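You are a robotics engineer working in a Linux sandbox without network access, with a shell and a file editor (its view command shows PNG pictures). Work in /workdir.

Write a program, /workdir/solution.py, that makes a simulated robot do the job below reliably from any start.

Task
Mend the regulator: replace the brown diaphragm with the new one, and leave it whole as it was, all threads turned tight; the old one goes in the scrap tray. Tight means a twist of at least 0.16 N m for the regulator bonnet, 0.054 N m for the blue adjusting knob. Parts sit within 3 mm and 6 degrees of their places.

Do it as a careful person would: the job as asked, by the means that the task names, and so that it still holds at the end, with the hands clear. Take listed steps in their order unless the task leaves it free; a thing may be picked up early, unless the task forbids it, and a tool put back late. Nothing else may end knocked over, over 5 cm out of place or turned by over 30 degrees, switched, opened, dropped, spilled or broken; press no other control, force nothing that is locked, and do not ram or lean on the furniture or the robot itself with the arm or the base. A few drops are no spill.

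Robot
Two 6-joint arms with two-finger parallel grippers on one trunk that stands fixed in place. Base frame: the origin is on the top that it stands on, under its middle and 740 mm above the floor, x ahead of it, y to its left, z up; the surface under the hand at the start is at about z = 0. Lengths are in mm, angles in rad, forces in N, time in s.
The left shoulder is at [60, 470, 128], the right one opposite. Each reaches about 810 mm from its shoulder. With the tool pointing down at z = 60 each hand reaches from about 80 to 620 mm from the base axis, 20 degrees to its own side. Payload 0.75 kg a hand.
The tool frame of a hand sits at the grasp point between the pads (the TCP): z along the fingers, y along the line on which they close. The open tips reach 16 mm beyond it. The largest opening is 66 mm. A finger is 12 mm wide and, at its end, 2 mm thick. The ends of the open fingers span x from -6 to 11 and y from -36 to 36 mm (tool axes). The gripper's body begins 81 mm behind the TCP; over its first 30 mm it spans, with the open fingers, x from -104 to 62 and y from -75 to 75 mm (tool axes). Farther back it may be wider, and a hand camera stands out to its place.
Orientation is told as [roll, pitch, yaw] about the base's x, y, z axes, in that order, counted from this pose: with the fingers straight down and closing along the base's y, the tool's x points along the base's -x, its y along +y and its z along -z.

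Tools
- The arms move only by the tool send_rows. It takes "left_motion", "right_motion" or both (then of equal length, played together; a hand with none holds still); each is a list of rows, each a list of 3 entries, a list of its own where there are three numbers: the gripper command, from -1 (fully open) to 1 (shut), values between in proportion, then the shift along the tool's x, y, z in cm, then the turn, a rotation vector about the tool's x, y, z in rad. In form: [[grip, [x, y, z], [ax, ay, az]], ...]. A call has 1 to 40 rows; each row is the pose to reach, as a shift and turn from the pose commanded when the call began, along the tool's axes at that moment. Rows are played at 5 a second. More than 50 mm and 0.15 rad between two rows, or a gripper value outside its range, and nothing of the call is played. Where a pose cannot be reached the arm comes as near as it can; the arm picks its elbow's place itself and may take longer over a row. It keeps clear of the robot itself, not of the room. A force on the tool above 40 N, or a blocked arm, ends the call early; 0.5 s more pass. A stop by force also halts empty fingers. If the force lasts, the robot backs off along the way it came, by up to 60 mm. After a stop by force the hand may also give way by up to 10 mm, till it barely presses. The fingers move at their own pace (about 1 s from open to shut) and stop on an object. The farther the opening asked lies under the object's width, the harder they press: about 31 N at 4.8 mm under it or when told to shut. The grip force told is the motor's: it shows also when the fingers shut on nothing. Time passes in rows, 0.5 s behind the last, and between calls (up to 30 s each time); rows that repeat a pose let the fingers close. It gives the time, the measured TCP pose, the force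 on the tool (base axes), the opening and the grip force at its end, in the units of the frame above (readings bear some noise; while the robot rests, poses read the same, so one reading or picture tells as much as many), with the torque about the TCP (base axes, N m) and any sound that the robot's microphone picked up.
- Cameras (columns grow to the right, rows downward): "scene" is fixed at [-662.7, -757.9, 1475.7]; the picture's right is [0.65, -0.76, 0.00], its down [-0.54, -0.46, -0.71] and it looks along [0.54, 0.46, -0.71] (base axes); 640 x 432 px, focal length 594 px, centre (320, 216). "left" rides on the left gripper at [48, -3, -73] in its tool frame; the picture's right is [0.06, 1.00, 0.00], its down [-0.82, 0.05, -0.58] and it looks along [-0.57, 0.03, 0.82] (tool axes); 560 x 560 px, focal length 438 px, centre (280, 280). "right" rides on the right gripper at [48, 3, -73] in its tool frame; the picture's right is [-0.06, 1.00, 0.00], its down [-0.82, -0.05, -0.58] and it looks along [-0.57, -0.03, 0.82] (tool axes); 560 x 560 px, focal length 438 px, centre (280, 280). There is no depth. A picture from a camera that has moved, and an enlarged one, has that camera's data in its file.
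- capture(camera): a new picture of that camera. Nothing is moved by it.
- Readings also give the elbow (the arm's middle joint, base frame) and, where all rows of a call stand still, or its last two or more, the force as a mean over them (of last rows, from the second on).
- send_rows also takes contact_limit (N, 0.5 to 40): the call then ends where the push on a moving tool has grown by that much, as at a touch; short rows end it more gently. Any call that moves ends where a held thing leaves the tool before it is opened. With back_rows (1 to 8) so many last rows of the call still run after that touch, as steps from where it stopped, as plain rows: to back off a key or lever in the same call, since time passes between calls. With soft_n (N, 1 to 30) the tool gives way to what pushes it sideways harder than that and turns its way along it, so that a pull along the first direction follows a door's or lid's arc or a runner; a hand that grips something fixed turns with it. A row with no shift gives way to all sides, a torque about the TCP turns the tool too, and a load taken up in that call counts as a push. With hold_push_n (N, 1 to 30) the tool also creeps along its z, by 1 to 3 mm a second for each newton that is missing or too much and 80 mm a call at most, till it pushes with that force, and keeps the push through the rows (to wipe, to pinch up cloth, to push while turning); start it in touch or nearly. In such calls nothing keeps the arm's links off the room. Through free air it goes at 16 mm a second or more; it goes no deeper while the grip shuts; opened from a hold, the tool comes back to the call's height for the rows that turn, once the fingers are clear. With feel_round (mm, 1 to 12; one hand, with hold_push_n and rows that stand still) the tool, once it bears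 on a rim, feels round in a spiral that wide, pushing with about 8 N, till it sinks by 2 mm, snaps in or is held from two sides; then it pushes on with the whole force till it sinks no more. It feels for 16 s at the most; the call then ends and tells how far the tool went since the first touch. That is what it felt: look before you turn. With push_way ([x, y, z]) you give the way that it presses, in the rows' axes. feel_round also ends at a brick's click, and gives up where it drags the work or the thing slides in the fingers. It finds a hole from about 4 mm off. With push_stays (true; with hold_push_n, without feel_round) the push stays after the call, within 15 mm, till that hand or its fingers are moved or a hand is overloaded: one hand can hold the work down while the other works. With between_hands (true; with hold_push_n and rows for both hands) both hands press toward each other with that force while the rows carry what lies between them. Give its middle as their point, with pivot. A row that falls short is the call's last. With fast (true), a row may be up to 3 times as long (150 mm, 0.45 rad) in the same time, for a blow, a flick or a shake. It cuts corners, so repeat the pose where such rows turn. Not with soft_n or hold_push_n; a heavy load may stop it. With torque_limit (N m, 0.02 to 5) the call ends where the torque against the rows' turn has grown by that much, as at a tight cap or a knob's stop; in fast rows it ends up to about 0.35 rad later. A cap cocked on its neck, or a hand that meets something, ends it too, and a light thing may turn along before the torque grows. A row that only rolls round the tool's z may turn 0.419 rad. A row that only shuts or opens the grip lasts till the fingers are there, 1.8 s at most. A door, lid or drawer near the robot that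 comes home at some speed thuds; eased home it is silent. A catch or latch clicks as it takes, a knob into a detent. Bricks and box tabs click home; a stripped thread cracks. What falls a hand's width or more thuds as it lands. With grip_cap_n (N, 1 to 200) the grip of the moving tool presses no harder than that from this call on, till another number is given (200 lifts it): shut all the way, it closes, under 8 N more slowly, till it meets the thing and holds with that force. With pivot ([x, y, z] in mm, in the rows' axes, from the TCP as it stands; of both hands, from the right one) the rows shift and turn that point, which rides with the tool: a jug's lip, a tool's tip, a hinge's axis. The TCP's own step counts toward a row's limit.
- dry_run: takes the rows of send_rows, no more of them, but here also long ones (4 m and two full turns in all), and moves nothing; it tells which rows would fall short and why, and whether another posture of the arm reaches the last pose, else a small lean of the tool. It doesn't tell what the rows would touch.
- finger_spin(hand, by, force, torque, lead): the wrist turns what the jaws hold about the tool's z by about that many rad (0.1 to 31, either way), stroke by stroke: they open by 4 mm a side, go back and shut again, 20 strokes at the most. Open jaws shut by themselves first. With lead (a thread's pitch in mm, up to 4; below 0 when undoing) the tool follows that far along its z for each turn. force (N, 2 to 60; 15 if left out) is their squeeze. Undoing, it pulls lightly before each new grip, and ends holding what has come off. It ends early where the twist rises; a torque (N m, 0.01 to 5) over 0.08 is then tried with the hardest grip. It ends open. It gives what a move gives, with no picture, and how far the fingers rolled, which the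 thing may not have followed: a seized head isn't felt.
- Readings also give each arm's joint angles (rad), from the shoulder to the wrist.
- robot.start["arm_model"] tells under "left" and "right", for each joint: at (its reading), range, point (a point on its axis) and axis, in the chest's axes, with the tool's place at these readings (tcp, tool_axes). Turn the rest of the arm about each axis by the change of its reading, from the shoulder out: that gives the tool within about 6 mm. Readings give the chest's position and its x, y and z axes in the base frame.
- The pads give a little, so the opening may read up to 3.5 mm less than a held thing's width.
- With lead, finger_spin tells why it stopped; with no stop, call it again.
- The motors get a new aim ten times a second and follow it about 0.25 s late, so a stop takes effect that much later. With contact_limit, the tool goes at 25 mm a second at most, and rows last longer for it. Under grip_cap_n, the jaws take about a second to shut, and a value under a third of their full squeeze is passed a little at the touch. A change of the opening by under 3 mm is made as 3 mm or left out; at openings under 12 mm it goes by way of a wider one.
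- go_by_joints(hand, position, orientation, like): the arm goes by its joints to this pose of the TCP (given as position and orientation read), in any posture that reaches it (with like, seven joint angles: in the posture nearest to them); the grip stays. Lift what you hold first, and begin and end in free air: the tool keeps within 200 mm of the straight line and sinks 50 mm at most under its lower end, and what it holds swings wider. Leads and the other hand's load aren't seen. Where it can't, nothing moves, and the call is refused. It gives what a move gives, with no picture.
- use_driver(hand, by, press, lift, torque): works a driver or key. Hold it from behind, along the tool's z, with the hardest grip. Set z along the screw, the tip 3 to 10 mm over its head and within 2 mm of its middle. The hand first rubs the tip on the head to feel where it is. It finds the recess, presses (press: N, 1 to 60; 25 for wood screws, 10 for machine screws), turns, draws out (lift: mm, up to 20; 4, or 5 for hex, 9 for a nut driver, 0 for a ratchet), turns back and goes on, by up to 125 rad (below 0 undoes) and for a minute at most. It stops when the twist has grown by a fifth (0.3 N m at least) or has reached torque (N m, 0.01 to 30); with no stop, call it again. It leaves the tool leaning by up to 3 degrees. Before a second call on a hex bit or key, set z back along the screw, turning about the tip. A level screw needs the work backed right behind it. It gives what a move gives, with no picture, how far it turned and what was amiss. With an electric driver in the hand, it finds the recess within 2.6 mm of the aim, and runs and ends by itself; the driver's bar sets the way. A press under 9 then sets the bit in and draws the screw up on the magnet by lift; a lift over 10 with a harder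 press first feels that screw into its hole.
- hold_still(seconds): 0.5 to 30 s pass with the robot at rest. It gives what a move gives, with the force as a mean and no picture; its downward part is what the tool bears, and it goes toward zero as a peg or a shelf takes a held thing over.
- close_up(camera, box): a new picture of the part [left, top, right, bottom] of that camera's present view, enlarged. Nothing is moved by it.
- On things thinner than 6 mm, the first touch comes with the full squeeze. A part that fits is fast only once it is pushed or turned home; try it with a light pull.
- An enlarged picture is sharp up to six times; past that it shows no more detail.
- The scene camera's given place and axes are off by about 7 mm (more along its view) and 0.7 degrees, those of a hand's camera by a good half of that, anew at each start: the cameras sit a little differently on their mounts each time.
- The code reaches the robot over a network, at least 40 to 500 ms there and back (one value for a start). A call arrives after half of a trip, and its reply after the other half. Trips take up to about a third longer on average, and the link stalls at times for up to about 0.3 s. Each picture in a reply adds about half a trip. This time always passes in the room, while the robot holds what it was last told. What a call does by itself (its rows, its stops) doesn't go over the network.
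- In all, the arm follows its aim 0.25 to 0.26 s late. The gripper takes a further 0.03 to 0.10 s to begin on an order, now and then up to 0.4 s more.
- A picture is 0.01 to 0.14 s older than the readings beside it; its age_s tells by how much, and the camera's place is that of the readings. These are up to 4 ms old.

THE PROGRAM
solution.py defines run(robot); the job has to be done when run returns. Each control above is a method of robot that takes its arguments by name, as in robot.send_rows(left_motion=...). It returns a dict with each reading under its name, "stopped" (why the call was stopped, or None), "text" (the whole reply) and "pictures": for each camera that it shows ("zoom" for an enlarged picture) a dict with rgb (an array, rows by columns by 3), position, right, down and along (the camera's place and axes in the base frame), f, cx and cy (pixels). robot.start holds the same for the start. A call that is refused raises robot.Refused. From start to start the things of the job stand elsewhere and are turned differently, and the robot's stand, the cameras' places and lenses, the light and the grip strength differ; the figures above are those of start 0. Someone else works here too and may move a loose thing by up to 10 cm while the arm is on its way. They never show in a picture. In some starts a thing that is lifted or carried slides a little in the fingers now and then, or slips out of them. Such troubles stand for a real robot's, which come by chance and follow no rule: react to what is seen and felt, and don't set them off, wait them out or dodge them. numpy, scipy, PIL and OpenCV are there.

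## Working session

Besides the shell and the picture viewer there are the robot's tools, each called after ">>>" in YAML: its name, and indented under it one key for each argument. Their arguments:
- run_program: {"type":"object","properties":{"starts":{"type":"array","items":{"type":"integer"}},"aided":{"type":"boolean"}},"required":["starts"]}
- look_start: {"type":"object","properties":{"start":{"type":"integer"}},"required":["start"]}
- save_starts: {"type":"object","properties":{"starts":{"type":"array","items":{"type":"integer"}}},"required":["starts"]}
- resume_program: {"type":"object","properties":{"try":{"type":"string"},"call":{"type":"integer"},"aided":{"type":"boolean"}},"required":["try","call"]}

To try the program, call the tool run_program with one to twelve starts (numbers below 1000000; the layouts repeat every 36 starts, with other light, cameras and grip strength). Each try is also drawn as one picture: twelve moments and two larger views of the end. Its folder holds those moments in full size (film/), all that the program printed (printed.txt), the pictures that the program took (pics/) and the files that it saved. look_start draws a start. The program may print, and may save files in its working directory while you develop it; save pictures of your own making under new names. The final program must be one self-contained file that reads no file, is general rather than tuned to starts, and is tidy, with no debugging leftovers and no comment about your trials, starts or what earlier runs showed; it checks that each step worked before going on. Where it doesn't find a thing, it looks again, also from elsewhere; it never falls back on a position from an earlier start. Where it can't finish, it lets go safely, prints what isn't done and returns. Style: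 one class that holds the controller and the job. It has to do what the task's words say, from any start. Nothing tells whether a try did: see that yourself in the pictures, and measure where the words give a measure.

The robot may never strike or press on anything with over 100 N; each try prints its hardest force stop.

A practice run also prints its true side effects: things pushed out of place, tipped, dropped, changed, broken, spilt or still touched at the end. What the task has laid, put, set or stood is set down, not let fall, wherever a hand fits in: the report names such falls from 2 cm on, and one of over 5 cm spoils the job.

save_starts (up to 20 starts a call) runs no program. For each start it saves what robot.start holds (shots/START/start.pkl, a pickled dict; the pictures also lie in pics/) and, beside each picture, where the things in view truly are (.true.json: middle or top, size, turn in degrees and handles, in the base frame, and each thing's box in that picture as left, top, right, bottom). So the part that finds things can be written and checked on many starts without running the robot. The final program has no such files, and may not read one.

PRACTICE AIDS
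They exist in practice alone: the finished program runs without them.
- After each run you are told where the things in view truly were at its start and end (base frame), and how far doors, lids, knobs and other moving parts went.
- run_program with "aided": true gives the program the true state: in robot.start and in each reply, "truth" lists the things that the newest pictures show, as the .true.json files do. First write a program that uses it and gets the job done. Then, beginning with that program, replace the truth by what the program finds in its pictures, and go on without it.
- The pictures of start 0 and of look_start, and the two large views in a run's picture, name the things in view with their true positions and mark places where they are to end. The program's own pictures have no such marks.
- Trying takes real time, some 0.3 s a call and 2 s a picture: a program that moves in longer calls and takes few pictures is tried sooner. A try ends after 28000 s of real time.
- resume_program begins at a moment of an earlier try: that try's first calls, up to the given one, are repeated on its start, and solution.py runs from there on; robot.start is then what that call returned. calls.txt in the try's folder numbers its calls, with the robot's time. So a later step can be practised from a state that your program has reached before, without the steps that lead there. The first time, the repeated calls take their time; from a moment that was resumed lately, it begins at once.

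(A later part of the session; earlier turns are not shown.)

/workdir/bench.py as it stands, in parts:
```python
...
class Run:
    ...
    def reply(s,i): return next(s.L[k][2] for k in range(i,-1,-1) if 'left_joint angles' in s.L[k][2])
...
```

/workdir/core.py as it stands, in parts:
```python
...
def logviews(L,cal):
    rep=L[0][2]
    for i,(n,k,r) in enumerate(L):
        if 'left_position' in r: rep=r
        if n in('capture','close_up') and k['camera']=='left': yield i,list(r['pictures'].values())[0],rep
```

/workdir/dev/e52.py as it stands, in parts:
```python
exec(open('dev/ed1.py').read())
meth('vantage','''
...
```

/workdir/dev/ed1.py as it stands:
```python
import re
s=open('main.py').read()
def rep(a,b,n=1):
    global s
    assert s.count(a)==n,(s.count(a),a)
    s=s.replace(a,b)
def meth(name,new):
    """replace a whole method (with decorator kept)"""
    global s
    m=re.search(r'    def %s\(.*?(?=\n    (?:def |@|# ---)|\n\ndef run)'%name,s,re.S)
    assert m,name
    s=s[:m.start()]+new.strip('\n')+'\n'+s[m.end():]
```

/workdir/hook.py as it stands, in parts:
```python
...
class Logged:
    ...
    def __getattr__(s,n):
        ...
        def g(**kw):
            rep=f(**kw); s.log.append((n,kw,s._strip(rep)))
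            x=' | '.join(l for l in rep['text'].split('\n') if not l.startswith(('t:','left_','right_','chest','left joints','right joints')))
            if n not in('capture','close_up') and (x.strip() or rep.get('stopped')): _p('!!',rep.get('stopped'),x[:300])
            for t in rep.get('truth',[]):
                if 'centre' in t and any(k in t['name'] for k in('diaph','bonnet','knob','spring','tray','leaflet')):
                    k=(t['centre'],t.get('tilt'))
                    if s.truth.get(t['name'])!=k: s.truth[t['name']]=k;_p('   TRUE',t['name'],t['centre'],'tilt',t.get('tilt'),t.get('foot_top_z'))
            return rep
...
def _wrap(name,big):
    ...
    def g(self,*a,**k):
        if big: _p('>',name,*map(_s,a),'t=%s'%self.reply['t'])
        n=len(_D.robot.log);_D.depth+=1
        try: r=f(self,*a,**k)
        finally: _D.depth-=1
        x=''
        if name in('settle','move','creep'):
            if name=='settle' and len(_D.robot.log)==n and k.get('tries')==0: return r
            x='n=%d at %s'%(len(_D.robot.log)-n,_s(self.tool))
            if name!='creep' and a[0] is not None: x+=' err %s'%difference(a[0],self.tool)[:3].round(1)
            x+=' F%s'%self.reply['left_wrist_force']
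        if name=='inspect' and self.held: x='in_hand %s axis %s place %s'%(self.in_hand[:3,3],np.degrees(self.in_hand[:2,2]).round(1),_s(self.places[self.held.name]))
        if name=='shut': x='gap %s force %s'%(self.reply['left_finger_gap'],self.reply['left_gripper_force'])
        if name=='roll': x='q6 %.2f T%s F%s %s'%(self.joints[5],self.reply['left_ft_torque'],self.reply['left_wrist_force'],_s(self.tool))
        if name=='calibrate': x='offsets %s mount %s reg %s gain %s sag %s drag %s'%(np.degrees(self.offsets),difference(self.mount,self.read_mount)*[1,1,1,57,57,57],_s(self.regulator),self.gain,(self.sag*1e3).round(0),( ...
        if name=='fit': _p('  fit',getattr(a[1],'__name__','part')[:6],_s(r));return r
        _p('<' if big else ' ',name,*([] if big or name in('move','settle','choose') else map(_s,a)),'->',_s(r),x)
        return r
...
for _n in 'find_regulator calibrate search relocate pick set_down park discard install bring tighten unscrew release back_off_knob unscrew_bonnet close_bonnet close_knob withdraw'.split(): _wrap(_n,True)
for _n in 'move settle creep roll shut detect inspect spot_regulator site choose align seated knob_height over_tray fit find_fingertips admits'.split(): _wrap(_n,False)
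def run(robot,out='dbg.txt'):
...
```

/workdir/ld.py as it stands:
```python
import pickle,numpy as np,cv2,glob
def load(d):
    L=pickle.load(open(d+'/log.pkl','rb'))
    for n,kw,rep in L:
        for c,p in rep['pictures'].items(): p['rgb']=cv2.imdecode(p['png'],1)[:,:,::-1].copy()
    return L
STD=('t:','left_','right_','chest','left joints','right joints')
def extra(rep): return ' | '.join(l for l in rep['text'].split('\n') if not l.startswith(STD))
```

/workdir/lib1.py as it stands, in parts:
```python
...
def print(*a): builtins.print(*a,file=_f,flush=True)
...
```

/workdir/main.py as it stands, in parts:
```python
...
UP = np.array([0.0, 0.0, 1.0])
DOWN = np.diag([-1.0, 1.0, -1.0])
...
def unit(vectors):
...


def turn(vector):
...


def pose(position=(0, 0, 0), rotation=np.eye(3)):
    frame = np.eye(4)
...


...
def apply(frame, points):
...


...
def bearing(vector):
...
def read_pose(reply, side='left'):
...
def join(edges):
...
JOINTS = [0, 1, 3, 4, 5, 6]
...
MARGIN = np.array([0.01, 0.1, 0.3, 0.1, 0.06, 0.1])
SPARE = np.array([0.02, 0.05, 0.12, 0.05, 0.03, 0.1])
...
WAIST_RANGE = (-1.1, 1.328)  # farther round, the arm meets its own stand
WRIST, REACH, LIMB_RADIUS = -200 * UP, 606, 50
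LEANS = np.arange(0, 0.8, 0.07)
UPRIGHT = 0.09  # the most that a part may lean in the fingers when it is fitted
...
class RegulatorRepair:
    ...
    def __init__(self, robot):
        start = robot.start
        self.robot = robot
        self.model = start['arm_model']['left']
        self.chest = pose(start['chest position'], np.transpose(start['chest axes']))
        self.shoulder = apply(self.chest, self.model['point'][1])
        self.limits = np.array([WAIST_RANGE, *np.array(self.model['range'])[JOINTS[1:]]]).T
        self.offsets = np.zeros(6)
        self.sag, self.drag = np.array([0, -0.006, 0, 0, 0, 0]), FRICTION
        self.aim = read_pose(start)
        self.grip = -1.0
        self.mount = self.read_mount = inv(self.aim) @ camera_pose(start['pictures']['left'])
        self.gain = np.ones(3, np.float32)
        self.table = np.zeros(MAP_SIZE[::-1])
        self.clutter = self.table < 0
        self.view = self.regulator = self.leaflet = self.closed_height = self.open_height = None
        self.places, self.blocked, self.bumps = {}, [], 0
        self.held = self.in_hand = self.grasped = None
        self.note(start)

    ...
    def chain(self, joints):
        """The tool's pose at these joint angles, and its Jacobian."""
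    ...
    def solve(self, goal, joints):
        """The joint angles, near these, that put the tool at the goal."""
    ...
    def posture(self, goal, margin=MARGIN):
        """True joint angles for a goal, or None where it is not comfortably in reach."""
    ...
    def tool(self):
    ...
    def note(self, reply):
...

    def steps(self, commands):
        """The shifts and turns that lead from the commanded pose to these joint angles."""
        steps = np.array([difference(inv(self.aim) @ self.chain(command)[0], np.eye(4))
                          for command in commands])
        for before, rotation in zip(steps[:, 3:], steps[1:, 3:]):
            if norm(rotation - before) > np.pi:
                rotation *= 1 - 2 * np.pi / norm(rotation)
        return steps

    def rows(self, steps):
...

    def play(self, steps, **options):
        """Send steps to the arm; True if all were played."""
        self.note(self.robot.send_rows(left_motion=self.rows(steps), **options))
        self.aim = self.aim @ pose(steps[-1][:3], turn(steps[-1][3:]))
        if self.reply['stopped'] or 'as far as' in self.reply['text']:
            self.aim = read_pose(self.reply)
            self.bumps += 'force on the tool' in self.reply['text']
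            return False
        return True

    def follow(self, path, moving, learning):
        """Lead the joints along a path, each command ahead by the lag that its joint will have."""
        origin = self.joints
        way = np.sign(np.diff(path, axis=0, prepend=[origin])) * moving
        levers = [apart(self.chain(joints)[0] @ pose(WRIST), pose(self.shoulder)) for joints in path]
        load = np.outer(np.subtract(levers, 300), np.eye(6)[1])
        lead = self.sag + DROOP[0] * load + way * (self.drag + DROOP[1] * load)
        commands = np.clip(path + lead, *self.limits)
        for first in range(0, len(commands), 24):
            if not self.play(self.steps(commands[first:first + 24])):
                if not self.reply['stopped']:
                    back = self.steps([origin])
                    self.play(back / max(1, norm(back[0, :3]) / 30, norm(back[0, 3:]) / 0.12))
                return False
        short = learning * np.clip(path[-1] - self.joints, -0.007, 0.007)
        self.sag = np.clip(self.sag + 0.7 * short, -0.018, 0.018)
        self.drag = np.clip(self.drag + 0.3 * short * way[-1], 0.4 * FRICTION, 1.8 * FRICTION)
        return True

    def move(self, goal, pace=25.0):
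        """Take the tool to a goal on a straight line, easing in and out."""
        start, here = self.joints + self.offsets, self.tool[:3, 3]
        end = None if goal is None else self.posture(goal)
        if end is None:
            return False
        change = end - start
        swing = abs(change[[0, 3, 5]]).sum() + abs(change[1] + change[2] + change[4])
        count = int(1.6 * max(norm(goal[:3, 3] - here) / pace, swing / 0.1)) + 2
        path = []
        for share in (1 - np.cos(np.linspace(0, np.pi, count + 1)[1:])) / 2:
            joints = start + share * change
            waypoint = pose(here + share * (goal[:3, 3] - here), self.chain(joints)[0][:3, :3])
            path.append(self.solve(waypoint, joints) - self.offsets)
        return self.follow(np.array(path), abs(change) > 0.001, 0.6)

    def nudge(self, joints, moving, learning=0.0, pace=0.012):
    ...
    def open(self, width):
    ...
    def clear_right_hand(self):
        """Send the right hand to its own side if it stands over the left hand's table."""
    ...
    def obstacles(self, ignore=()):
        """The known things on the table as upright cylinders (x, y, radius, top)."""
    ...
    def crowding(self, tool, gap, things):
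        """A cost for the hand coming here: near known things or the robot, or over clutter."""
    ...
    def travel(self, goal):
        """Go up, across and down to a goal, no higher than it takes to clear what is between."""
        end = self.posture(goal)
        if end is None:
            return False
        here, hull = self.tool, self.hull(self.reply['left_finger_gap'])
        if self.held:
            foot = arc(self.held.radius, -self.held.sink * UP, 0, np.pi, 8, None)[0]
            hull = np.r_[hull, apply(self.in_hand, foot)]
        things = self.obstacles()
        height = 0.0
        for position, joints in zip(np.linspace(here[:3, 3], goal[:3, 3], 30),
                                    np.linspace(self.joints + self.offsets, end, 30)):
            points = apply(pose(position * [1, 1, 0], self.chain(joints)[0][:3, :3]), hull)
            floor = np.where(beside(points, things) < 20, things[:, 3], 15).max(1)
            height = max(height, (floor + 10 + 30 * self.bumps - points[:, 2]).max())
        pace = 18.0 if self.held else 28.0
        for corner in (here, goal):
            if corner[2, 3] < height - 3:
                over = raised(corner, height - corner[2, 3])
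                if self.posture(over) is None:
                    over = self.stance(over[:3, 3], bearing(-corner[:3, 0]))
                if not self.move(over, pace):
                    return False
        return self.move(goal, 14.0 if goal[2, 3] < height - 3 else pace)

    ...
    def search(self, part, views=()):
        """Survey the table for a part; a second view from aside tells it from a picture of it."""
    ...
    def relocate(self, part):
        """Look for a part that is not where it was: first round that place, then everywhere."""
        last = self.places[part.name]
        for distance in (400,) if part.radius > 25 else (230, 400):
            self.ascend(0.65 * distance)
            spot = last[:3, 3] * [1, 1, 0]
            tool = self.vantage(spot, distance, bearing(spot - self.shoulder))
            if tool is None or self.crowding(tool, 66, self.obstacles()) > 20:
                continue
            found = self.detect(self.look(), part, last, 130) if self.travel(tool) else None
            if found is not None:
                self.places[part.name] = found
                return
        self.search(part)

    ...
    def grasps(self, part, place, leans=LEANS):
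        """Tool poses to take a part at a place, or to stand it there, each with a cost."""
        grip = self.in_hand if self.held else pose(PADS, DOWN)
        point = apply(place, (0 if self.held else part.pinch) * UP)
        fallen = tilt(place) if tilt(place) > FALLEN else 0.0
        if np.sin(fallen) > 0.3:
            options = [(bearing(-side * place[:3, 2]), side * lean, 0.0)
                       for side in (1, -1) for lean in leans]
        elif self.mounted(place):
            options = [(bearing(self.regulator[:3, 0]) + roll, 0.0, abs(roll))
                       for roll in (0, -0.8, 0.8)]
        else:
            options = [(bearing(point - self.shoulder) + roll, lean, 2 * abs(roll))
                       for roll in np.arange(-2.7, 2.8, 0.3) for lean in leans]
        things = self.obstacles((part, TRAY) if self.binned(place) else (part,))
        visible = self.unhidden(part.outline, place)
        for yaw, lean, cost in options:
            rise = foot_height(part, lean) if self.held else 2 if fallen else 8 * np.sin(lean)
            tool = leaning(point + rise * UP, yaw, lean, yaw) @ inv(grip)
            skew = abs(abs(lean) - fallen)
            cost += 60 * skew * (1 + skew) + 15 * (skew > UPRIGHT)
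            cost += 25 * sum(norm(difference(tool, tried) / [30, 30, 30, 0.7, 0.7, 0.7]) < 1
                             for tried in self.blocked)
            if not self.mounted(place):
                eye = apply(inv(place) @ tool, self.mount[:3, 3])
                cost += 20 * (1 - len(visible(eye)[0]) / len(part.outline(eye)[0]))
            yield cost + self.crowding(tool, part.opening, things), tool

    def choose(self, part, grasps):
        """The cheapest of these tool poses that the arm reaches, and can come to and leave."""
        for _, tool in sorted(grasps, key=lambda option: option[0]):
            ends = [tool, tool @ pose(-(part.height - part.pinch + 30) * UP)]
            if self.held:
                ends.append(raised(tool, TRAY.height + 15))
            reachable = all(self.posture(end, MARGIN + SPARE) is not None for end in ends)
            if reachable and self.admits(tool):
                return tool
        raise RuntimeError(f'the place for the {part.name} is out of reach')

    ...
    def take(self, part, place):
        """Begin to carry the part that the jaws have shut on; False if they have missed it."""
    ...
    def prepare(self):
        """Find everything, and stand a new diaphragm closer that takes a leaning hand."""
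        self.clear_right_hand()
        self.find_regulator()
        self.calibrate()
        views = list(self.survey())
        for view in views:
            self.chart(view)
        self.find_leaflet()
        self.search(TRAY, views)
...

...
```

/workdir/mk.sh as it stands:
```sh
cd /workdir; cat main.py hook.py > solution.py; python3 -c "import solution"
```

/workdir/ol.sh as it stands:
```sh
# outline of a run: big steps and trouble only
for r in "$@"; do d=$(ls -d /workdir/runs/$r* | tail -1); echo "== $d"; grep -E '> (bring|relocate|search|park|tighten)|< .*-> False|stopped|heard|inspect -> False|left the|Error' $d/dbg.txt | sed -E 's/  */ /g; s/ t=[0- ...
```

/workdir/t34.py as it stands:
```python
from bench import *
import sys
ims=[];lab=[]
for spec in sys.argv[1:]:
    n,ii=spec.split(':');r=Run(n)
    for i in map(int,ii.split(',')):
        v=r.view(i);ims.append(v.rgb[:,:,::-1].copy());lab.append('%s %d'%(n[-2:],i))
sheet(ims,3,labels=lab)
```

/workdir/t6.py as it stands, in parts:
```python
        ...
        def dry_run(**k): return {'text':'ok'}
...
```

```bash
cd /workdir && cp main.py old/main_052.py && cat > dev/e53.py <<'EOF'
exec(open('dev/ed1.py').read())
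meth('admits','''
    def admits(self, commands):
        """Whether the robot finds the way through these joint angles free of its own body."""
        verdict = self.robot.dry_run(left_motion=self.rows(self.steps(commands)))
        return 'fall short' not in verdict['text']

    def route(self, goal, shares):
        """Points on the way to a goal: a straight line, bowed out where it nears the shoulder."""
        start, end = self.tool[:3, 3], goal[:3, 3]
        spokes = (np.linspace(start, end, 30) - self.shoulder) * [1, 1, 0]
        radii = norm(spokes, axis=1)
        lack = max(0.0, min(NEAREST, radii[0], radii[-1]) - radii.min())
        bow = lack * unit(unit(spokes[0]) + unit(spokes[-1]))
        return start + np.outer(shares, end - start) + np.outer(4 * shares * (1 - shares), bow)
''')
rep("WRIST, REACH, LIMB_RADIUS = -200 * UP, 606, 50\n","WRIST, REACH, NEAREST, LIMB_RADIUS = -200 * UP, 606, 200, 50\n")
rep('''    def steps(self, commands):''','''    def anchor(self):
        """Command the very pose that the arm reads, so that its commanded pose is known."""
        position, orientation, joints = (
            self.reply['left_' + name] for name in ('position', 'orientation', 'joint angles'))
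        self.aim = read_pose(self.reply)
        with suppress(self.robot.Refused):
            self.note(self.robot.go_by_joints(hand='left', position=position,
                                              orientation=orientation, like=joints))

    def steps(self, commands):''')
meth('play','''
    def play(self, steps, **options):
        """Send steps to the arm; True if all were played."""
        self.note(self.robot.send_rows(left_motion=self.rows(steps), **options))
        text = self.reply['text']
        if not self.reply['stopped'] and 'as far as' not in text:
            self.aim = self.aim @ pose(steps[-1][:3], turn(steps[-1][3:]))
            return True
        self.bumps += 'passed its limit' in text
        if 'now the measured one' in text:
            self.aim = read_pose(self.reply)
        else:
            self.anchor()
        return False
''')
rep("""        origin = self.joints
        way = np.sign(np.diff(path, axis=0, prepend=[origin])) * moving
""","""        way = np.sign(np.diff(path, axis=0, prepend=[self.joints])) * moving
""")
rep("""        for first in range(0, len(commands), 24):
            if not self.play(self.steps(commands[first:first + 24])):
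                if not self.reply['stopped']:
                    back = self.steps([origin])
                    self.play(back / max(1, norm(back[0, :3]) / 30, norm(back[0, 3:]) / 0.12))
                return False
""","""        for batch in np.array_split(commands, len(commands) // 24 + 1):
            if len(batch) > 8 and not self.admits(batch) or not self.play(self.steps(batch)):
                return False
""")
rep('''"""Take the tool to a goal on a straight line, easing in and out."""
        start, here = self.joints + self.offsets, self.tool[:3, 3]
''','''"""Take the tool along the route to a goal, easing in and out."""
        start = self.joints + self.offsets
''')
rep("""        count = int(1.6 * max(norm(goal[:3, 3] - here) / pace, swing / 0.1)) + 2
        path = []
        for share in (1 - np.cos(np.linspace(0, np.pi, count + 1)[1:])) / 2:
            joints = start + share * change
            waypoint = pose(here + share * (goal[:3, 3] - here), self.chain(joints)[0][:3, :3])
            path.append(self.solve(waypoint, joints) - self.offsets)
        return self.follow(np.array(path), abs(change) > 0.001, 0.6)
""","""        count = int(1.6 * max(norm((goal - self.tool)[:3, 3]) / pace, swing / 0.1)) + 2
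        shares = (1 - np.cos(np.linspace(0, np.pi, count + 1)[1:])) / 2
        path = [self.solve(pose(position, self.chain(joints)[0][:3, :3]), joints) - self.offsets
                for position, joints in zip(self.route(goal, shares),
                                            start + np.outer(shares, change))]
        return self.follow(np.array(path), np.ptp([self.joints, *path], axis=0) > 0.001, 0.6)
""")
rep("zip(np.linspace(here[:3, 3], goal[:3, 3], 30),","zip(self.route(goal, np.linspace(0, 1, 30)),")
rep("""            reachable = all(self.posture(end, MARGIN + SPARE) is not None for end in ends)
            if reachable and self.admits(tool):
                return tool
""","""            if any(self.posture(end, MARGIN + SPARE) is None for end in ends):
                continue
            if self.admits(np.linspace(self.joints, self.posture(tool) - self.offsets, 7)[1:]):
                return tool
""")
rep("if tool is None or self.crowding(tool, 66, self.obstacles()) > 20:","if tool is None or (distance < 400 and self.crowding(tool, 66, self.obstacles()) > 20):")
rep("""            options = [(bearing(point - self.shoulder) + roll, lean, 2 * abs(roll))
                       for roll in np.arange(-2.7, 2.8, 0.3) for lean in leans]
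""","""            options = [(bearing(point - self.shoulder) + roll, lean,
                        2 * abs(roll) - 8 * lean * np.cos(roll) * (abs(lean) > 1))
                       for roll in np.arange(-2.7, 2.8, 0.3) for lean in leans]
""")
rep("        self.clear_right_hand()\n","        self.anchor()\n        self.clear_right_hand()\n")
rep("np.array([0, -0.006, 0, 0, 0, 0])","np.array([0, -0.009, -0.007, 0, 0, 0])")
open('main.py','w').write(s)
h=open('hook.py').read()
h=h.replace(" fit find_fingertips admits'"," fit find_fingertips anchor'").replace("if n not in('capture','close_up') and","if n not in('capture','close_up') and 'every row is in reach' not in x and")
open('hook.py','w').write(h)
EOF
python3 dev/e53.py && sh mk.sh && sed -i 's/^for r in "$@"; do d=.*tail -1); echo/for r in "$@"; do d=\/workdir\/runs\/$r; echo/; s/stopped|heard/stopped|as far as|leant|fall short|heard/; s/s\/diaphragm\/\/;/s\/diaphragm\/\/; s\/\\(view.*\/\/;/' ol.sh && cat ol.sh
```

```text
# outline of a run: big steps and trouble only
for r in "$@"; do d=/workdir/runs/$r; echo "== $d"; grep -E '> (bring|relocate|search|park|tighten)|< .*-> False|stopped|as far as|leant|fall short|heard|inspect -> False|left the|Error' $d/dbg.txt | sed -E 's/  */ /g; s/ t=[0-9.]+//; s/ (g|None) / /; s/diaphragm//; s/\(view.*//; s/\(the readings.*//; s/the force on the tool passed its limit/F/' | grep -v "torque\|twist" | cut -c1-70 | tr '\n' ';'; echo; done
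```

>>> run_program:
  starts: [2,63,14,20]
  aided: true

```text
start 2: the program ran to its end; ended at 1300 s after 721 calls; force stops 1, the hardest at 40 N; side effects: none; picture: runs/049_start2/film.png
truly, at the start (base frame, mm): new diaphragm middle [36.0, 145.0, 9.0], turned -128.0 degrees; regulator bonnet middle [150.0, 320.0, 84.0], turned -90.0 degrees; blue adjusting knob middle [150.0, 320.0, 129.0], turned -90.0 degrees; scrap tray top [272.0, 44.0, 4.0], turned -80.0 degrees; leaflet middle [384.0, 376.0, 133.0], turned -77.0 degrees; hose chart middle [530.0, -450.0, 148.0], turned -90.0 degrees; red hose plug middle [268.0, -360.0, 9.0], turned -90.0 degrees; red hose middle [175.0, -287.0, 5.0]; scrap tray middle [272.0, 44.0, 15.0], turned -80.0 degrees; work gloves middle [418.0, 726.0, 13.0], turned -170.0 degrees; blue hose plug middle [268.0, -155.0, 9.0], turned -90.0 degrees
truly, at the end (base frame, mm): regulator bonnet middle [150.0, 320.0, 84.0], turned 57.0 degrees; blue adjusting knob middle [150.0, 320.0, 129.0], turned 57.0 degrees; brown diaphragm middle [272.0, 42.0, 13.0], turned -109.0 degrees; scrap tray top [272.0, 44.0, 4.0], turned -80.0 degrees; leaflet middle [384.0, 376.0, 133.0], turned -77.0 degrees; hose chart middle [530.0, -450.0, 148.0], turned -90.0 degrees; red hose plug middle [268.0, -360.0, 9.0], turned -90.0 degrees; red hose middle [175.0, -287.0, 5.0]; scrap tray middle [272.0, 44.0, 15.0], turned -80.0 degrees; blue hose plug middle [268.0, -155.0, 9.0], turned -90.0 degrees
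The regulator is mended.
calls 722 t 1300.2 cpu 32

start 63: the program ran to its end; ended at 947 s after 645 calls; force stops 0; side effects: none; picture: runs/049_start63/film.png
truly, at the start (base frame, mm): new diaphragm middle [302.0, -123.0, 9.0], turned -154.0 degrees; regulator bonnet middle [250.0, 70.0, 84.0], turned -90.0 degrees; blue adjusting knob middle [250.0, 70.0, 129.0], turned -90.0 degrees; scrap tray top [131.0, 88.0, 4.0], turned 153.0 degrees; scrap tray middle [131.0, 88.0, 15.0], turned 153.0 degrees; leaflet middle [558.0, 45.0, 133.0], turned -84.0 degrees; work gloves middle [518.0, 476.0, 13.0], turned -170.0 degrees
truly, at the end (base frame, mm): regulator bonnet middle [250.0, 70.0, 84.0], turned 56.0 degrees; blue adjusting knob middle [250.0, 70.0, 129.0], turned 56.0 degrees; brown diaphragm middle [134.0, 84.0, 13.0], turned 76.0 degrees; scrap tray top [131.0, 88.0, 4.0], turned 153.0 degrees; scrap tray middle [131.0, 88.0, 15.0], turned 153.0 degrees; red hose middle [275.0, -537.0, 5.0]; red hose plug middle [368.0, -465.0, 9.0], turned -90.0 degrees; blue hose plug middle [368.0, -405.0, 9.0], turned -90.0 degrees; red hose plug middle [368.0, -610.0, 9.0], turned -90.0 degrees; leaflet middle [558.0, 45.0, 133.0], turned -84.0 degrees
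The regulator is mended.
calls 646 t 947.1 cpu 28

start 14: the program ran to its end; ended at 1036 s after 684 calls; force stops 0; side effects: none; picture: runs/049_start14/film.png
truly, at the start (base frame, mm): new diaphragm middle [300.0, 148.0, 9.0], turned 173.0 degrees; regulator bonnet middle [200.0, 120.0, 84.0], turned -90.0 degrees; blue adjusting knob middle [200.0, 120.0, 129.0], turned -90.0 degrees; scrap tray top [152.0, -120.0, 4.0], turned -24.0 degrees; work gloves middle [468.0, 526.0, 13.0], turned -170.0 degrees; red hose plug middle [318.0, -415.0, 9.0], turned -90.0 degrees; red hose plug middle [318.0, -560.0, 9.0], turned -90.0 degrees; red hose middle [225.0, -487.0, 5.0]; blue hose plug middle [318.0, -355.0, 9.0], turned -90.0 degrees; hose chart middle [580.0, -650.0, 148.0], turned -90.0 degrees; leaflet middle [460.0, 62.0, 133.0], turned -93.0 degrees
truly, at the end (base frame, mm): regulator bonnet middle [200.0, 120.0, 84.0], turned 21.0 degrees; blue adjusting knob middle [200.0, 120.0, 129.0], turned 21.0 degrees; brown diaphragm middle [154.0, -121.0, 13.0], turned 73.0 degrees; scrap tray top [152.0, -120.0, 4.0], turned -24.0 degrees; leaflet middle [460.0, 62.0, 133.0], turned -93.0 degrees; red hose plug middle [318.0, -415.0, 9.0], turned -90.0 degrees; red hose plug middle [318.0, -560.0, 9.0], turned -90.0 degrees; red hose middle [225.0, -487.0, 5.0]; blue hose plug middle [318.0, -355.0, 9.0], turned -90.0 degrees; scrap tray middle [152.0, -120.0, 15.0], turned -24.0 degrees; hose chart middle [580.0, -650.0, 148.0], turned -90.0 degrees
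The regulator is mended.
calls 685 t 1035.6 cpu 34

start 20: the program ran to its end; ended at 1130 s after 608 calls; force stops 0; side effects: none; picture: runs/049_start20/film.png
truly, at the start (base frame, mm): new diaphragm middle [155.0, -24.0, 9.0], turned -69.0 degrees; regulator bonnet middle [300.0, 120.0, 84.0], turned -90.0 degrees; blue adjusting knob middle [300.0, 120.0, 129.0], turned -90.0 degrees; scrap tray top [272.0, -88.0, 4.0], turned -115.0 degrees; scrap tray middle [272.0, -88.0, 15.0], turned -115.0 degrees; leaflet middle [574.0, 19.0, 133.0], turned -93.0 degrees
truly, at the end (base frame, mm): regulator bonnet middle [300.0, 120.0, 84.0], turned 41.0 degrees; blue adjusting knob middle [300.0, 120.0, 129.0], turned 41.0 degrees; brown diaphragm middle [272.0, -94.0, 13.0], turned -172.0 degrees; scrap tray top [272.0, -88.0, 4.0], turned -115.0 degrees; red hose middle [325.0, -487.0, 5.0]; red hose plug middle [418.0, -415.0, 9.0], turned -90.0 degrees; red hose plug middle [418.0, -560.0, 9.0], turned -90.0 degrees; blue hose plug middle [418.0, -355.0, 9.0], turned -90.0 degrees; scrap tray middle [272.0, -88.0, 15.0], turned -115.0 degrees; leaflet middle [574.0, 19.0, 133.0], turned -93.0 degrees
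The regulator is mended.
calls 609 t 1129.5 cpu 27
```

```bash
cd /workdir && cp main.py old/main_049.py; sh ol.sh 049_start2 049_start63 049_start14 049_start20 | sed 's/> bring/B/g; s/> park/P/g; s/ -> False /F/g'; cat > t41.py <<'EOF'
# regress the lag (command - joints) at the end of long moves
from bench import *
import sys
rows=[]
for name in sys.argv[1:]:
  for d in sorted(glob.glob('runs/'+name)):
    r=Run(d[5:]);j=r.job;aim=read_pose(r.L[0][2]);pc=None;pq=None;R=[]
    for i,(n,k,rep) in enumerate(r.L):
        if n=='go_by_joints': aim=pose(k['position'],Rotation.from_euler('xyz',k['orientation']).as_matrix()@DOWN)
        if n=='send_rows' and 'left_motion' in k:
            q=j.solve(read_pose(rep),np.take(rep['left_joint angles'],JOINTS))
            ms=k['left_motion'];P=[aim@pose(np.array(m[1])*10,turn(m[2])) for m in (ms[max(0,len(ms)-5)],ms[-1])];aim=P[1]
            if rep['stopped']: aim=read_pose(rep);continue
            c=j.solve(aim,q);c0=j.solve(P[0],q)
            if len(ms)>6 and 'torque_limit' not in k and 25<aim[2,3] and abs(c-c0).max()<0.35 and np.abs(np.array(ms[-1][1])).max()>1:
                W=apply(j.chain(q)[0],WRIST);T=j.chain(q)[0]
                R.append(np.r_[c-q,np.sign(c-c0)*(abs(c-c0)>0.002),norm((W-j.shoulder)[:2])-300,np.cos(q[1]+q[2]*0),q])
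    R=np.array(R);rows.append(R)
    out=[]
    for a in range(6):
        m=R[:,6+a]!=0;A=np.c_[np.ones(m.sum()),R[m,6+a],R[m,12]/100,R[m,6+a]*R[m,12]/100];x=np.linalg.lstsq(A,R[m,a]*1e3,rcond=None)[0]
        out.append('%s %.1f'%(x.round(1),np.std(A@x-R[m,a]*1e3)))
    print(d[5:],' | '.join(out[:3]));print('          ',' | '.join(out[3:]))
EOF
python3 t41.py '049*' | sed 's/  */ /g'
```

```text
== /workdir/runs/049_start2
 100 > search scrap tray ; 105 > search new  ; 109 B new  g; 126 P new ; 180 B bonnet g; 213 P bonnet; 237 B spring button g; 254 P spring button; 271 B spring g; 287 P spring; 303 B brown  g; 333 B new  g; 349 > relocate new ; 352 > search new ; 363 < pickF; 402 !! stopped in row 2 (left hand): F at 40 N ; 407 P new ; 424 < installF; 442 P new ; 465 < installF; 504 B spring g; 546 B spring button g; 582 B bonnet g; 651 > tighten bonnet; 688 > tighten knob;
== /workdir/runs/049_start63
 101 > search scrap tray ; 106 > search new  ; 110 B new  g; 125 P new ; 134 !! stopped in row 14 (left hand): the held thing left the tool; t; 134 < parkF; 135 inspectF; 143 < pickF; 155 P new ; 203 B bonnet g; 243 P bonnet; 267 B spring button g; 284 P spring button; 300 B spring g; 322 P spring; 341 B brown  g; 380 B new  g; 421 B spring g; 468 B spring button g; 504 B bonnet g; 559 > tighten bonnet; 603 > tighten knob;
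== /workdir/runs/049_start14
 99 > search scrap tray ; 106 > search new  ; 136 B bonnet g; 169 P bonnet; 191 B spring button g; 206 P spring button; 225 B spring g; 242 P spring; 263 B brown  g; 298 B new  g; 325 P new ; 346 < installF; 396 B spring g; 413 !! stopped in row 9 (left hand): the held thing left the tool; th; 413 < installF; 414 inspectF; 421 > relocate spring; 423 < pickF; 444 P spring; 465 < installF; 517 B spring button g; 555 B bonnet g; 603 > tighten bonnet; 646 > tighten knob;
== /workdir/runs/049_start20
 98 > search scrap tray ; 103 > search new  ; 106 B new  g; 120 P new ; 169 B bonnet g; 205 P bonnet; 224 B spring button g; 239 P spring button; 257 B spring g; 273 P spring; 294 B brown  g; 333 B new  g; 367 B spring g; 414 B spring button g; 450 B bonnet g; 505 > tighten bonnet; 560 > tighten knob;
049_start14 [ 0.6 2.6 -0.7 -0.9] 2.3 | [-8.8 8.7 -5.9 2.4] 4.0 | [-5.7 7.8 -0.3 -0.3] 4.8
 [-0.1 3.1 2.6 -0.7] 3.7 | [-0.9 3.1 -0.2 -0.8] 3.2 | [ 0.5 4.1 -1. -0.5] 4.1
049_start2 [ 0.5 2.4 1. -0.7] 4.5 | [-11.7 9.2 -5. 2.5] 5.4 | [-7.8 6.7 0.7 -0.3] 2.7
 [ 2.8 2. 1. -0.4] 3.7 | [ 1.2 2.8 -0.2 -0.2] 2.7 | [-2.6 4. 0.8 -0.1] 6.1
049_start20 [ 0.3 2.8 0.3 -0.2] 2.4 | [-11. 9. -4.4 3. ] 3.6 | [-8.5 6.2 -0.2 0.3] 4.4
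 [ 0.4 1.3 -0.1 0.9] 2.2 | [ 0.6 2.7 -0.4 0.2] 3.7 | [-0.2 4. 0.2 0.4] 3.8
049_start63 [-1.4 2.9 0.8 0.2] 3.1 | [-6.8 9.7 -5.5 3.4] 4.5 | [-2.8 5.7 0.5 1.4] 7.5
 [0.8 3.5 0.6 0.1] 3.3 | [-1.3 4.4 -0.9 -0.9] 5.0 | [-3.1 5.2 0.8 -0.4] 4.9
```

```bash
cd /workdir && awk '$1>=379 && $1<=466' runs/049_start2/dbg.txt | grep -E 'inspect|creep|!!|align|TRUE new|> |seated|detect|choose' | sed -E 's/  */ /g; s/ F\[.*//; s/ -> True//; s/ t=.*//; s/new diaphragm//; s/\[[0-9.]+, [0-9.]+\]$//' | cut -c1-105 | tr '\n' ';' | cut -c1-7000
```

```text
 384 settle -> False n=10 at <[144.7 658. 26.2] t-15.9 y-139> err [-1.1 -0.7 -1.3]; 385 fit <lambd fit(<[141.3 655.8 -0.2] t0.4 y0> 132 0.90); 385 detect view  <[141.5 655.6 0. ] t0.5 y0> 40 -> <[141.3 655.8 -0.2] t0.4 y0> ; 395 settle -> False n=10 at <[144.5 658.1 25.7] t-16.7 y-140> err [-1.1 -0.5 -1.1]; 396 fit <lambd fit(<[141.1 655.6 -0.5] t0.4 y0> 132 0.90); 396 detect view  <[141.3 655.8 -0.2] t0.4 y0> 40 -> <[141.1 655.6 -0.5] t0.4 y0> ; 402 !! stopped in row 2 (left hand): the force on the tool passed its limit at 40 N (the readings are fr; 402 settle -> False n=6 at <[145. 658.2 26. ] t-16.4 y-140> err [-1.8 -0.9 -1.7]; 403 !! None stops so far: 1, the hardest at 40 N; 403 TRUE  [142.0, 659.0, 9.0] tilt 0 ; 403 shut 200 -> None gap 13.5 force 33.1; 404 fit part fit(<[142. 654.6 -0.3] t0.4 y-139> 106 0.92); 405 !! None stops so far: 1, the hardest at 40 N; 405 TRUE  [138.0, 659.0, 16.0] tilt 1 ; 405 move n=1 at <[141.8 658.4 32.9] t-16.7 y-138> err [ 3.6 -0.3 5. ]; 405 < pick ; 406 TRUE  [139.0, 659.0, 17.0] tilt 1 ; 406 fit part fit(<[138.4 655.2 7.4] t1.1 y-138> 107 0.93); 406 inspect in_hand [ 4.39 -0.56 26.22] axis [-16.8 1.5] place <[138.4 655.2 7.4] t1.1 y-138>; 406 > install ; 407 fit part fit(<[138.4 655.3 7.4] t1.1 y-138>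 105 0.92); 407 inspect in_hand [ 4.39 -0.56 26.24] axis [-16.8 1.5] place <[138.4 655.3 7.4] t1.1 y-138>; 407 > park ; 408 TRUE  [139.0, 660.0, 17.0] tilt 1 ; 408 choose -> <[183.2 758.6 26.4] t-17.1 y153> ; 410 !! None stops so far: 1, the hardest at 40 N; 410 TRUE  [136.0, 661.0, 151.0] tilt 2 ; 410 move n=2 at <[139.5 659.7 167.9] t-16.6 y-137> err [ 2.3 -1.3 3.2]; 412 !! None stops so far: 1, the hardest at 40 N; 412 TRUE  [157.0, 718.0, 147.0] tilt 1 ; 414 !! None stops so far: 1, the hardest at 40 N; 414 TRUE  [177.0, 766.0, 148.0] tilt 2 ; 414 move n=4 at <[181.8 761.9 164.8] t-18.0 y154> err [ 1.4 -3.3 6.2]; 416 !! None stops so far: 1, the hardest at 40 N; 416 TRUE  [173.0, 761.0, 28.0] tilt 2 ; 416 move n=2 at <[178.5 757.2 45.2] t-18.0 y154> err [4.7 1.3 6.2]; 417 fit part fit(<[173.3 757.9 18.9] t1.9 y154> 99 0.86); 417 inspect in_hand [ 4.28 -0.48 26.34] axis [-16.1 1.1] place <[173.3 757.9 18.9] t1.9 y154>; 417 > set_down  <[180. 760. 0.] t0.0 y153>; 418 !! None stops so far: 1, the hardest at 40 N; 418 TRUE  [176.0, 762.0, 9.0] tilt 1 ; 418 move n=1 at <[180.5 757.4 26.4] t-16.6 y154> err [2.5 1.1 4.1]; 419 fit part fit(<[175.9 758.2 0.4] t0.8 y154> 98 0.85); 419 inspect in_hand [ 4.21 -0.48 26.37] axis [-15.9 1. ] place <[175.9 758.2 0.4] t0.8 y154>; 420 !! None stops so far: 1, the hardest at 40 N; 420 creep -0.50 [ 4.21 -0.48 26.37] n=1 at <[180.6 757.5 26.2] t-17.0 y154>; 420 > release ; 421 !! None stops so far: 1, the hardest at 40 N; 422 !! None stops so far: 1, the hardest at 40 N; 422 TRUE  [176.0, 762.0, 9.0] tilt 0 ; 423 !! None stops so far: 1, the hardest at 40 N; 423 move n=1 at <[189.4 757.2 56.7] t-17.4 y155> err [-0.6 -1.5 -0.3]; 424 fit <lambd fit(<[176.5 758.2 0.3] t0.4 y155> 149 0.94); 424 detect view  <[177.2 758.8 -0.3] t1.1 y155> 40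 -> <[176.5 758.2 0.3] t0.4 y155> ; 424 < release -> <[176.5 758.2 0.3] t0.4 y155> ; 424 < set_down -> <[176.5 758.2 0.3] t0.4 y155> ; 424 < park ; 424 < install -> False ; 424 > pick ; 425 !! None stops so far: 1, the hardest at 40 N; 426 choose -> <[177.4 756.4 24.8] t-12.0 y120> ; 427 !! None stops so far: 1, the hardest at 40 N; 427 move n=1 at <[189.7 757.1 99.7] t-17.4 y156> err [-0.1 0.3 0.4]; 429 !! None stops so far: 1, the hardest at 40 N; 429 move n=2 at <[180.3 750.3 99.1] t-11.8 y120> err [0.1 0.8 1. ]; 430 !! None stops so far: 1, the hardest at 40 N; 430 move n=1 at <[179.3 750.7 50.4] t-12.2 y120> err [1.2 0.4 2.8]; 431 fit <lambd fit(<[176.8 759.7 0.1] t0.5 y155> 141 0.90); 431 detect view  <[176.5 758.2 0.3] t0.4 y155> 40 -> <[176.8 759.7 0.1] t0.5 y155> ; 432 !! None stops so far: 1, the hardest at 40 N; 432 settle n=1 at <[180.2 752.4 53.5] t-12.5 y120> err [ 0.5 0.2 -0.6]; 433 !! None stops so far: 1, the hardest at 40 N; 433 move n=1 at <[176.8 757.6 25.7] t-12.2 y120> err [0.9 0.2 0.8]; 434 !! None stops so far: 1, the hardest at 40 N; 435 !! None stops so far: 1, the hardest at 40 N; 436 !! None stops so far: 1, the hardest at 40 N; 436 settle n=3 at <[177.6 758.3 25. ] t-11.9 y120> err [ 0.1 -0.5 -0.4]; 437 fit <lambd fit(<[176.4 759.8 0. ] t0.6 y155> 132 0.92); 437 detect view  <[176.8 759.7 0.1] t0.5 y155> 40 -> <[176.4 759.8 0. ] t0.6 y155> ; 438 !! None stops so far: 1, the hardest at 40 N; 438 TRUE  [175.0, 762.0, 9.0] tilt 0 ; 438 shut 200 -> None gap 13.2 force 33.0; 439 fit part fit(<[175.9 759.3 0.1] t0.3 y120> 102 0.90); 440 !! None stops so far: 1, the hardest at 40 N; 440 TRUE  [176.0, 762.0, 22.0] tilt 0 ; 440 move n=1 at <[178.2 759. 37.5] t-11.7 y120> err [-0.8 -0.6 -0.4]; 440 < pick ; 441 fit part fit(<[176.7 759.9 12.9] t0.5 y120>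 105 0.93); 441 inspect in_hand [ 4.33 -0.29 24.74] axis [-11.7 0.2] place <[176.7 759.9 12.9] t0.5 y120>; 441 > install ; 442 TRUE  [176.0, 763.0, 22.0] tilt 0 ; 442 fit part fit(<[176.7 760. 13.1] t0.6 y120> 108 0.95); 442 inspect in_hand [ 4.34 -0.29 24.7 ] axis [-11.7 0.2] place <[176.7 760. 13.1] t0.6 y120>; 442 > park ; 443 choose -> <[219.5 759.4 25.1] t-11.8 y61> ; 444 !! None stops so far: 1, the hardest at 40 N; 444 TRUE  [175.0, 762.0, 67.0] tilt 0 ; 444 move n=1 at <[177.6 758.7 83.3] t-11.7 y120> err [0.6 0.3 0.4]; 445 TRUE  [175.0, 762.0, 68.0] tilt 0 ; 446 !! None stops so far: 1, the hardest at 40 N; 446 TRUE  [197.0, 763.0, 67.0] tilt 2 ; 447 TRUE  [198.0, 763.0, 67.0] tilt 2 ; 448 !! None stops so far: 1, the hardest at 40 N; 448 TRUE  [217.0, 762.0, 66.0] tilt 1 ; 448 move n=4 at <[218.7 757.9 81.9] t-11.1 y61> err [0.7 1.5 1.8]; 449 !! None stops so far: 1, the hardest at 40 N; 449 TRUE  [217.0, 765.0, 35.0] tilt 1 ; 449 move n=1 at <[219.3 760.7 50.6] t-12.0 y61> err [ 0.2 -1.3 -0.5]; 450 TRUE  [217.0, 765.0, 34.0] tilt 1 ; 450 fit part fit(<[219.3 762. 25.7] t1.1 y61> 71 0.63); 450 fit part fit(<[219.3 762. 25.7] t1.1 y61> 72 0.64); 450 fit part fit(<[219. 761.3 26.3] t1.3 y61> 72 0.64); 450 fit part fit(<[219.4 762.1 25. ] t0.6 y61> 75 0.66); 450 fit part fit(<[219. 760.8 27.8] t0.8 y61> 71 0.63); 450 fit part fit(<[219.3 762. 25.7] t1.2 y61> 72 0.64); 450 fit part fit(<[219.1 761.5 26. ] t1.3 y61> 73 0.64); 450 fit part fit(<[219.3 762. 25.8] t1.3 y61> 71 0.63); 450 fit part fit(<[219.3 762.1 25.7] t1.1 y61> 72 0.64); 450 fit part fit(<[219. 761.1 26.6] t1.5 y61> 73 0.65); 450 fit part fit(<[219.2 761.7 24.6] t4.0 y61> 68 0.59); 450 fit part fit(<[219.3 762. 25.9] t1.2 y61> 73 0.65); 450 fit part fit(<[219. 760.3 28.3] t0.6 y61> 65 0.59); 450 fit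 part fit(<[219.3 762.1 25.8] t1.3 y61> 71 0.63); 450 fit part fit(<[219.1 761.3 25.9] t2.3 y61> 72 0.64); 450 fit part fit(<[219.3 762.1 25.7] t1.3 y61> 71 0.63); 450 fit part fit(<[219.3 762. 25.8] t1.4 y61> 71 0.63); 450 fit part fit(<[219. 760.8 27.1] t0.9 y61> 69 0.61); 450 fit part fit(<[219.3 761.6 24.2] t5.2 y61> 68 0.59); 450 
```

```bash
cd /workdir && python3 - <<'EOF'
from bench import *
r=Run('049_start2');print(r.L[0][2]['arm_model']['left']['range'][0])
for i in (372,374,376,380,384,388,392,395,398,401,402,403):
    rep=r.reply(i);print(i,r.L[i][0],rep['left_wrist_force'],rep['left_joint angles'],rep['left_position'])
EOF
python3 t34.py 049_start2:385,450,419 >/dev/null; grep -h "would meet\|at its end" runs/0[0-3]*/printed.txt 2>/dev/null | head -3 | cut -c1-200; grep -n "WAIST" dev/*.py | head -5 | cut -c1-160
```

```text
[-3.05433, 3.05433]
372 capture [-1.3, 1.4, 6.7] [-1.052, -0.086, 0.0, 2.337, -0.147, 1.147, 2.833] [144.6, 671.6, 51.5]
374 send_rows [1.2, 1.3, 6.5] [-1.063, -0.058, 0.0, 2.409, -0.147, 1.04, 2.838] [138.7, 663.6, 27.6]
376 send_rows [-2.0, -4.0, 12.9] [-1.063, -0.049, 0.0, 2.405, -0.143, 1.042, 2.829] [139.3, 663.3, 26.4]
380 send_rows [-2.8, -7.4, 18.5] [-1.065, -0.035, 0.0, 2.396, -0.14, 1.056, 2.815] [139.2, 662.7, 25.9]
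384 send_rows [-0.7, -6.7, 22.4] [-1.065, -0.047, 0.0, 2.405, -0.143, 1.04, 2.831] [139.3, 663.5, 26.2]
388 send_rows [-2.7, -9.8, 25.4] [-1.065, -0.037, 0.0, 2.396, -0.141, 1.051, 2.815] [139.3, 663.4, 25.7]
392 send_rows [-0.6, -8.3, 30.1] [-1.063, -0.044, 0.0, 2.403, -0.145, 1.04, 2.826] [139.5, 664.1, 26.0]
395 send_rows [-1.8, -9.8, 32.4] [-1.065, -0.035, 0.0, 2.396, -0.143, 1.052, 2.817] [139.1, 663.6, 25.7]
398 send_rows [-2.4, -12.4, 37.3] [-1.072, -0.028, 0.0, 2.391, -0.136, 1.058, 2.806] [138.8, 663.8, 25.2]
401 send_rows [-1.2, -9.8, 38.2] [-1.066, -0.038, 0.0, 2.4, -0.14, 1.045, 2.82] [139.0, 663.7, 25.5]
402 send_rows [0.4, 1.6, 5.6] [-1.066, -0.037, 0.0, 2.396, -0.136, 1.051, 2.808] [139.6, 663.7, 26.0]
403 send_rows [0.1, -1.0, 3.4] [-1.068, -0.038, 0.0, 2.396, -0.134, 1.051, 2.805] [139.9, 663.5, 26.0]
dict_keys(['stopped', 'text', 'left hand would fall short', 'truth', 'pictures']) left hand would fall short: row 20, 21, 22, 23, 24, 25, 26, 27, 28, 29, 30, 31, 32, 33, 34, 35, 36, 37, 38, 39, 40 (ro
dev/e11.py:84:        inside = reach @ [np.sin(WAIST_RANGE[1]), np.cos(WAIST_RANGE[1])]
dev/e2.py:23:WAIST_RANGE = (-1.1, 1.328)  # farther round, the arm meets its own stand
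dev/e2.py:28:''','''        self.limits = np.array([WAIST_RANGE, *np.array(self.model['range'])[JOINTS[1:]]]).T
dev/e2.py:153:        cost += 20 * np.maximum(0, 25 - reach @ [np.sin(WAIST_RANGE[1]), np.cos(WAIST_RANGE[1])])
dev/e43.py:27:rep('''WAIST_RANGE = ''','''DROOP = (-6e-5, 2e-5)  # what each mm of reach adds to the shoulder's sag and to its friction
```

View /workdir/v/a.jpg

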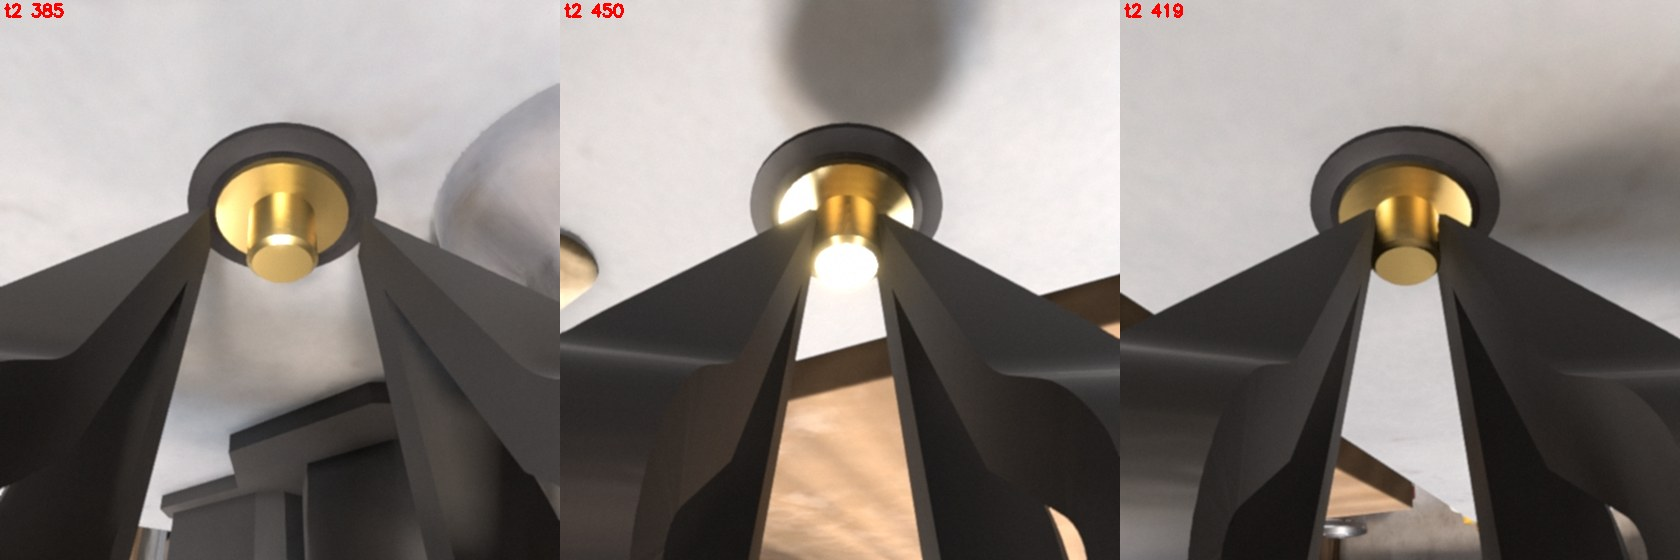

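```bash
cd /workdir && python3 - <<'EOF'
import re,glob,numpy as np
F=[]
for d in glob.glob('runs/04[0-29]*/dbg.txt'):
    for l in open(d):
        if ' settle ->' in l:
            m=re.search(r'F\[(.*?)\]',l);f=np.array(eval(m[1]));F.append((np.linalg.norm(f),d[5:-8],l.split()[0],'True' in l,f[2]))
n=np.array([f[0] for f in F]);print(len(n),np.percentile(n,[50,90,99,99.7]).round(1));print([(round(a,1),b,c,e,z) for a,b,c,e,z in sorted(F)[-14:]])
EOF
awk 'length>100{print FILENAME":"FNR": "$0}' main.py
```

```text
706 [ 4.7  8.8 16.9 22.9]
[(np.float64(12.4), '040_start76', '220', True, np.float64(1.9)), (np.float64(12.6), '040_start76', '120', True, np.float64(-2.0)), (np.float64(13.2), '049_start63', '538', True, np.float64(-4.3)), (np.float64(14.1), '049_start63', '528', True, np.float64(-6.0)), (np.float64(15.1), '040_start73', '366', True, np.float64(0.5)), (np.float64(15.8), '049_start63', '350', True, np.float64(-0.5)), (np.float64(16.9), '042_start63', '126', True, np.float64(-1.0)), (np.float64(17.5), '042_start63', '112', True, np.float64(-0.9)), (np.float64(18.8), '042_start63', '91', False, np.float64(-1.3)), (np.float64(21.9), '042_start63', '73', True, np.float64(-1.4)), (np.float64(22.8), '040_start76', '217', True, np.float64(0.0)), (np.float64(22.9), '042_start63', '115', False, np.float64(0.1)), (np.float64(23.4), '049_start2', '384', False, np.float64(22.4)), (np.float64(33.9), '049_start2', '395', False, np.float64(32.4))]
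main.py:114:     """Cosine and sine of twice the bearing of the steps round each pixel; 0 where they are faint."""
main.py:177:         wire, *rest = arc(11.3, height * UP, bearing(end * over * eye), 1.4, 26, 'green', over, 0.25)
main.py:484:         levers = [apart(self.chain(joints)[0] @ pose(WRIST), pose(self.shoulder)) for joints in path]
main.py:685:             any=0.7 * np.dstack([red, green, blue]), dark=-0.6 * (red + green), white=blue, blue=-warmth,
main.py:695:         view.grain = grain(view.planes['any'], 0.45 * view.focal / view.camera[2, 3]) * view.free[..., None]
main.py:757:             profile = sum(cv2.remap(view.planes[plane], np.float32(across + slide * along[own, None]),
main.py:1446:         if tilt(HANGING @ grasp) > UPRIGHT and self.crowding(grasp, NEW.opening, self.obstacles([NEW])) < 20:
```

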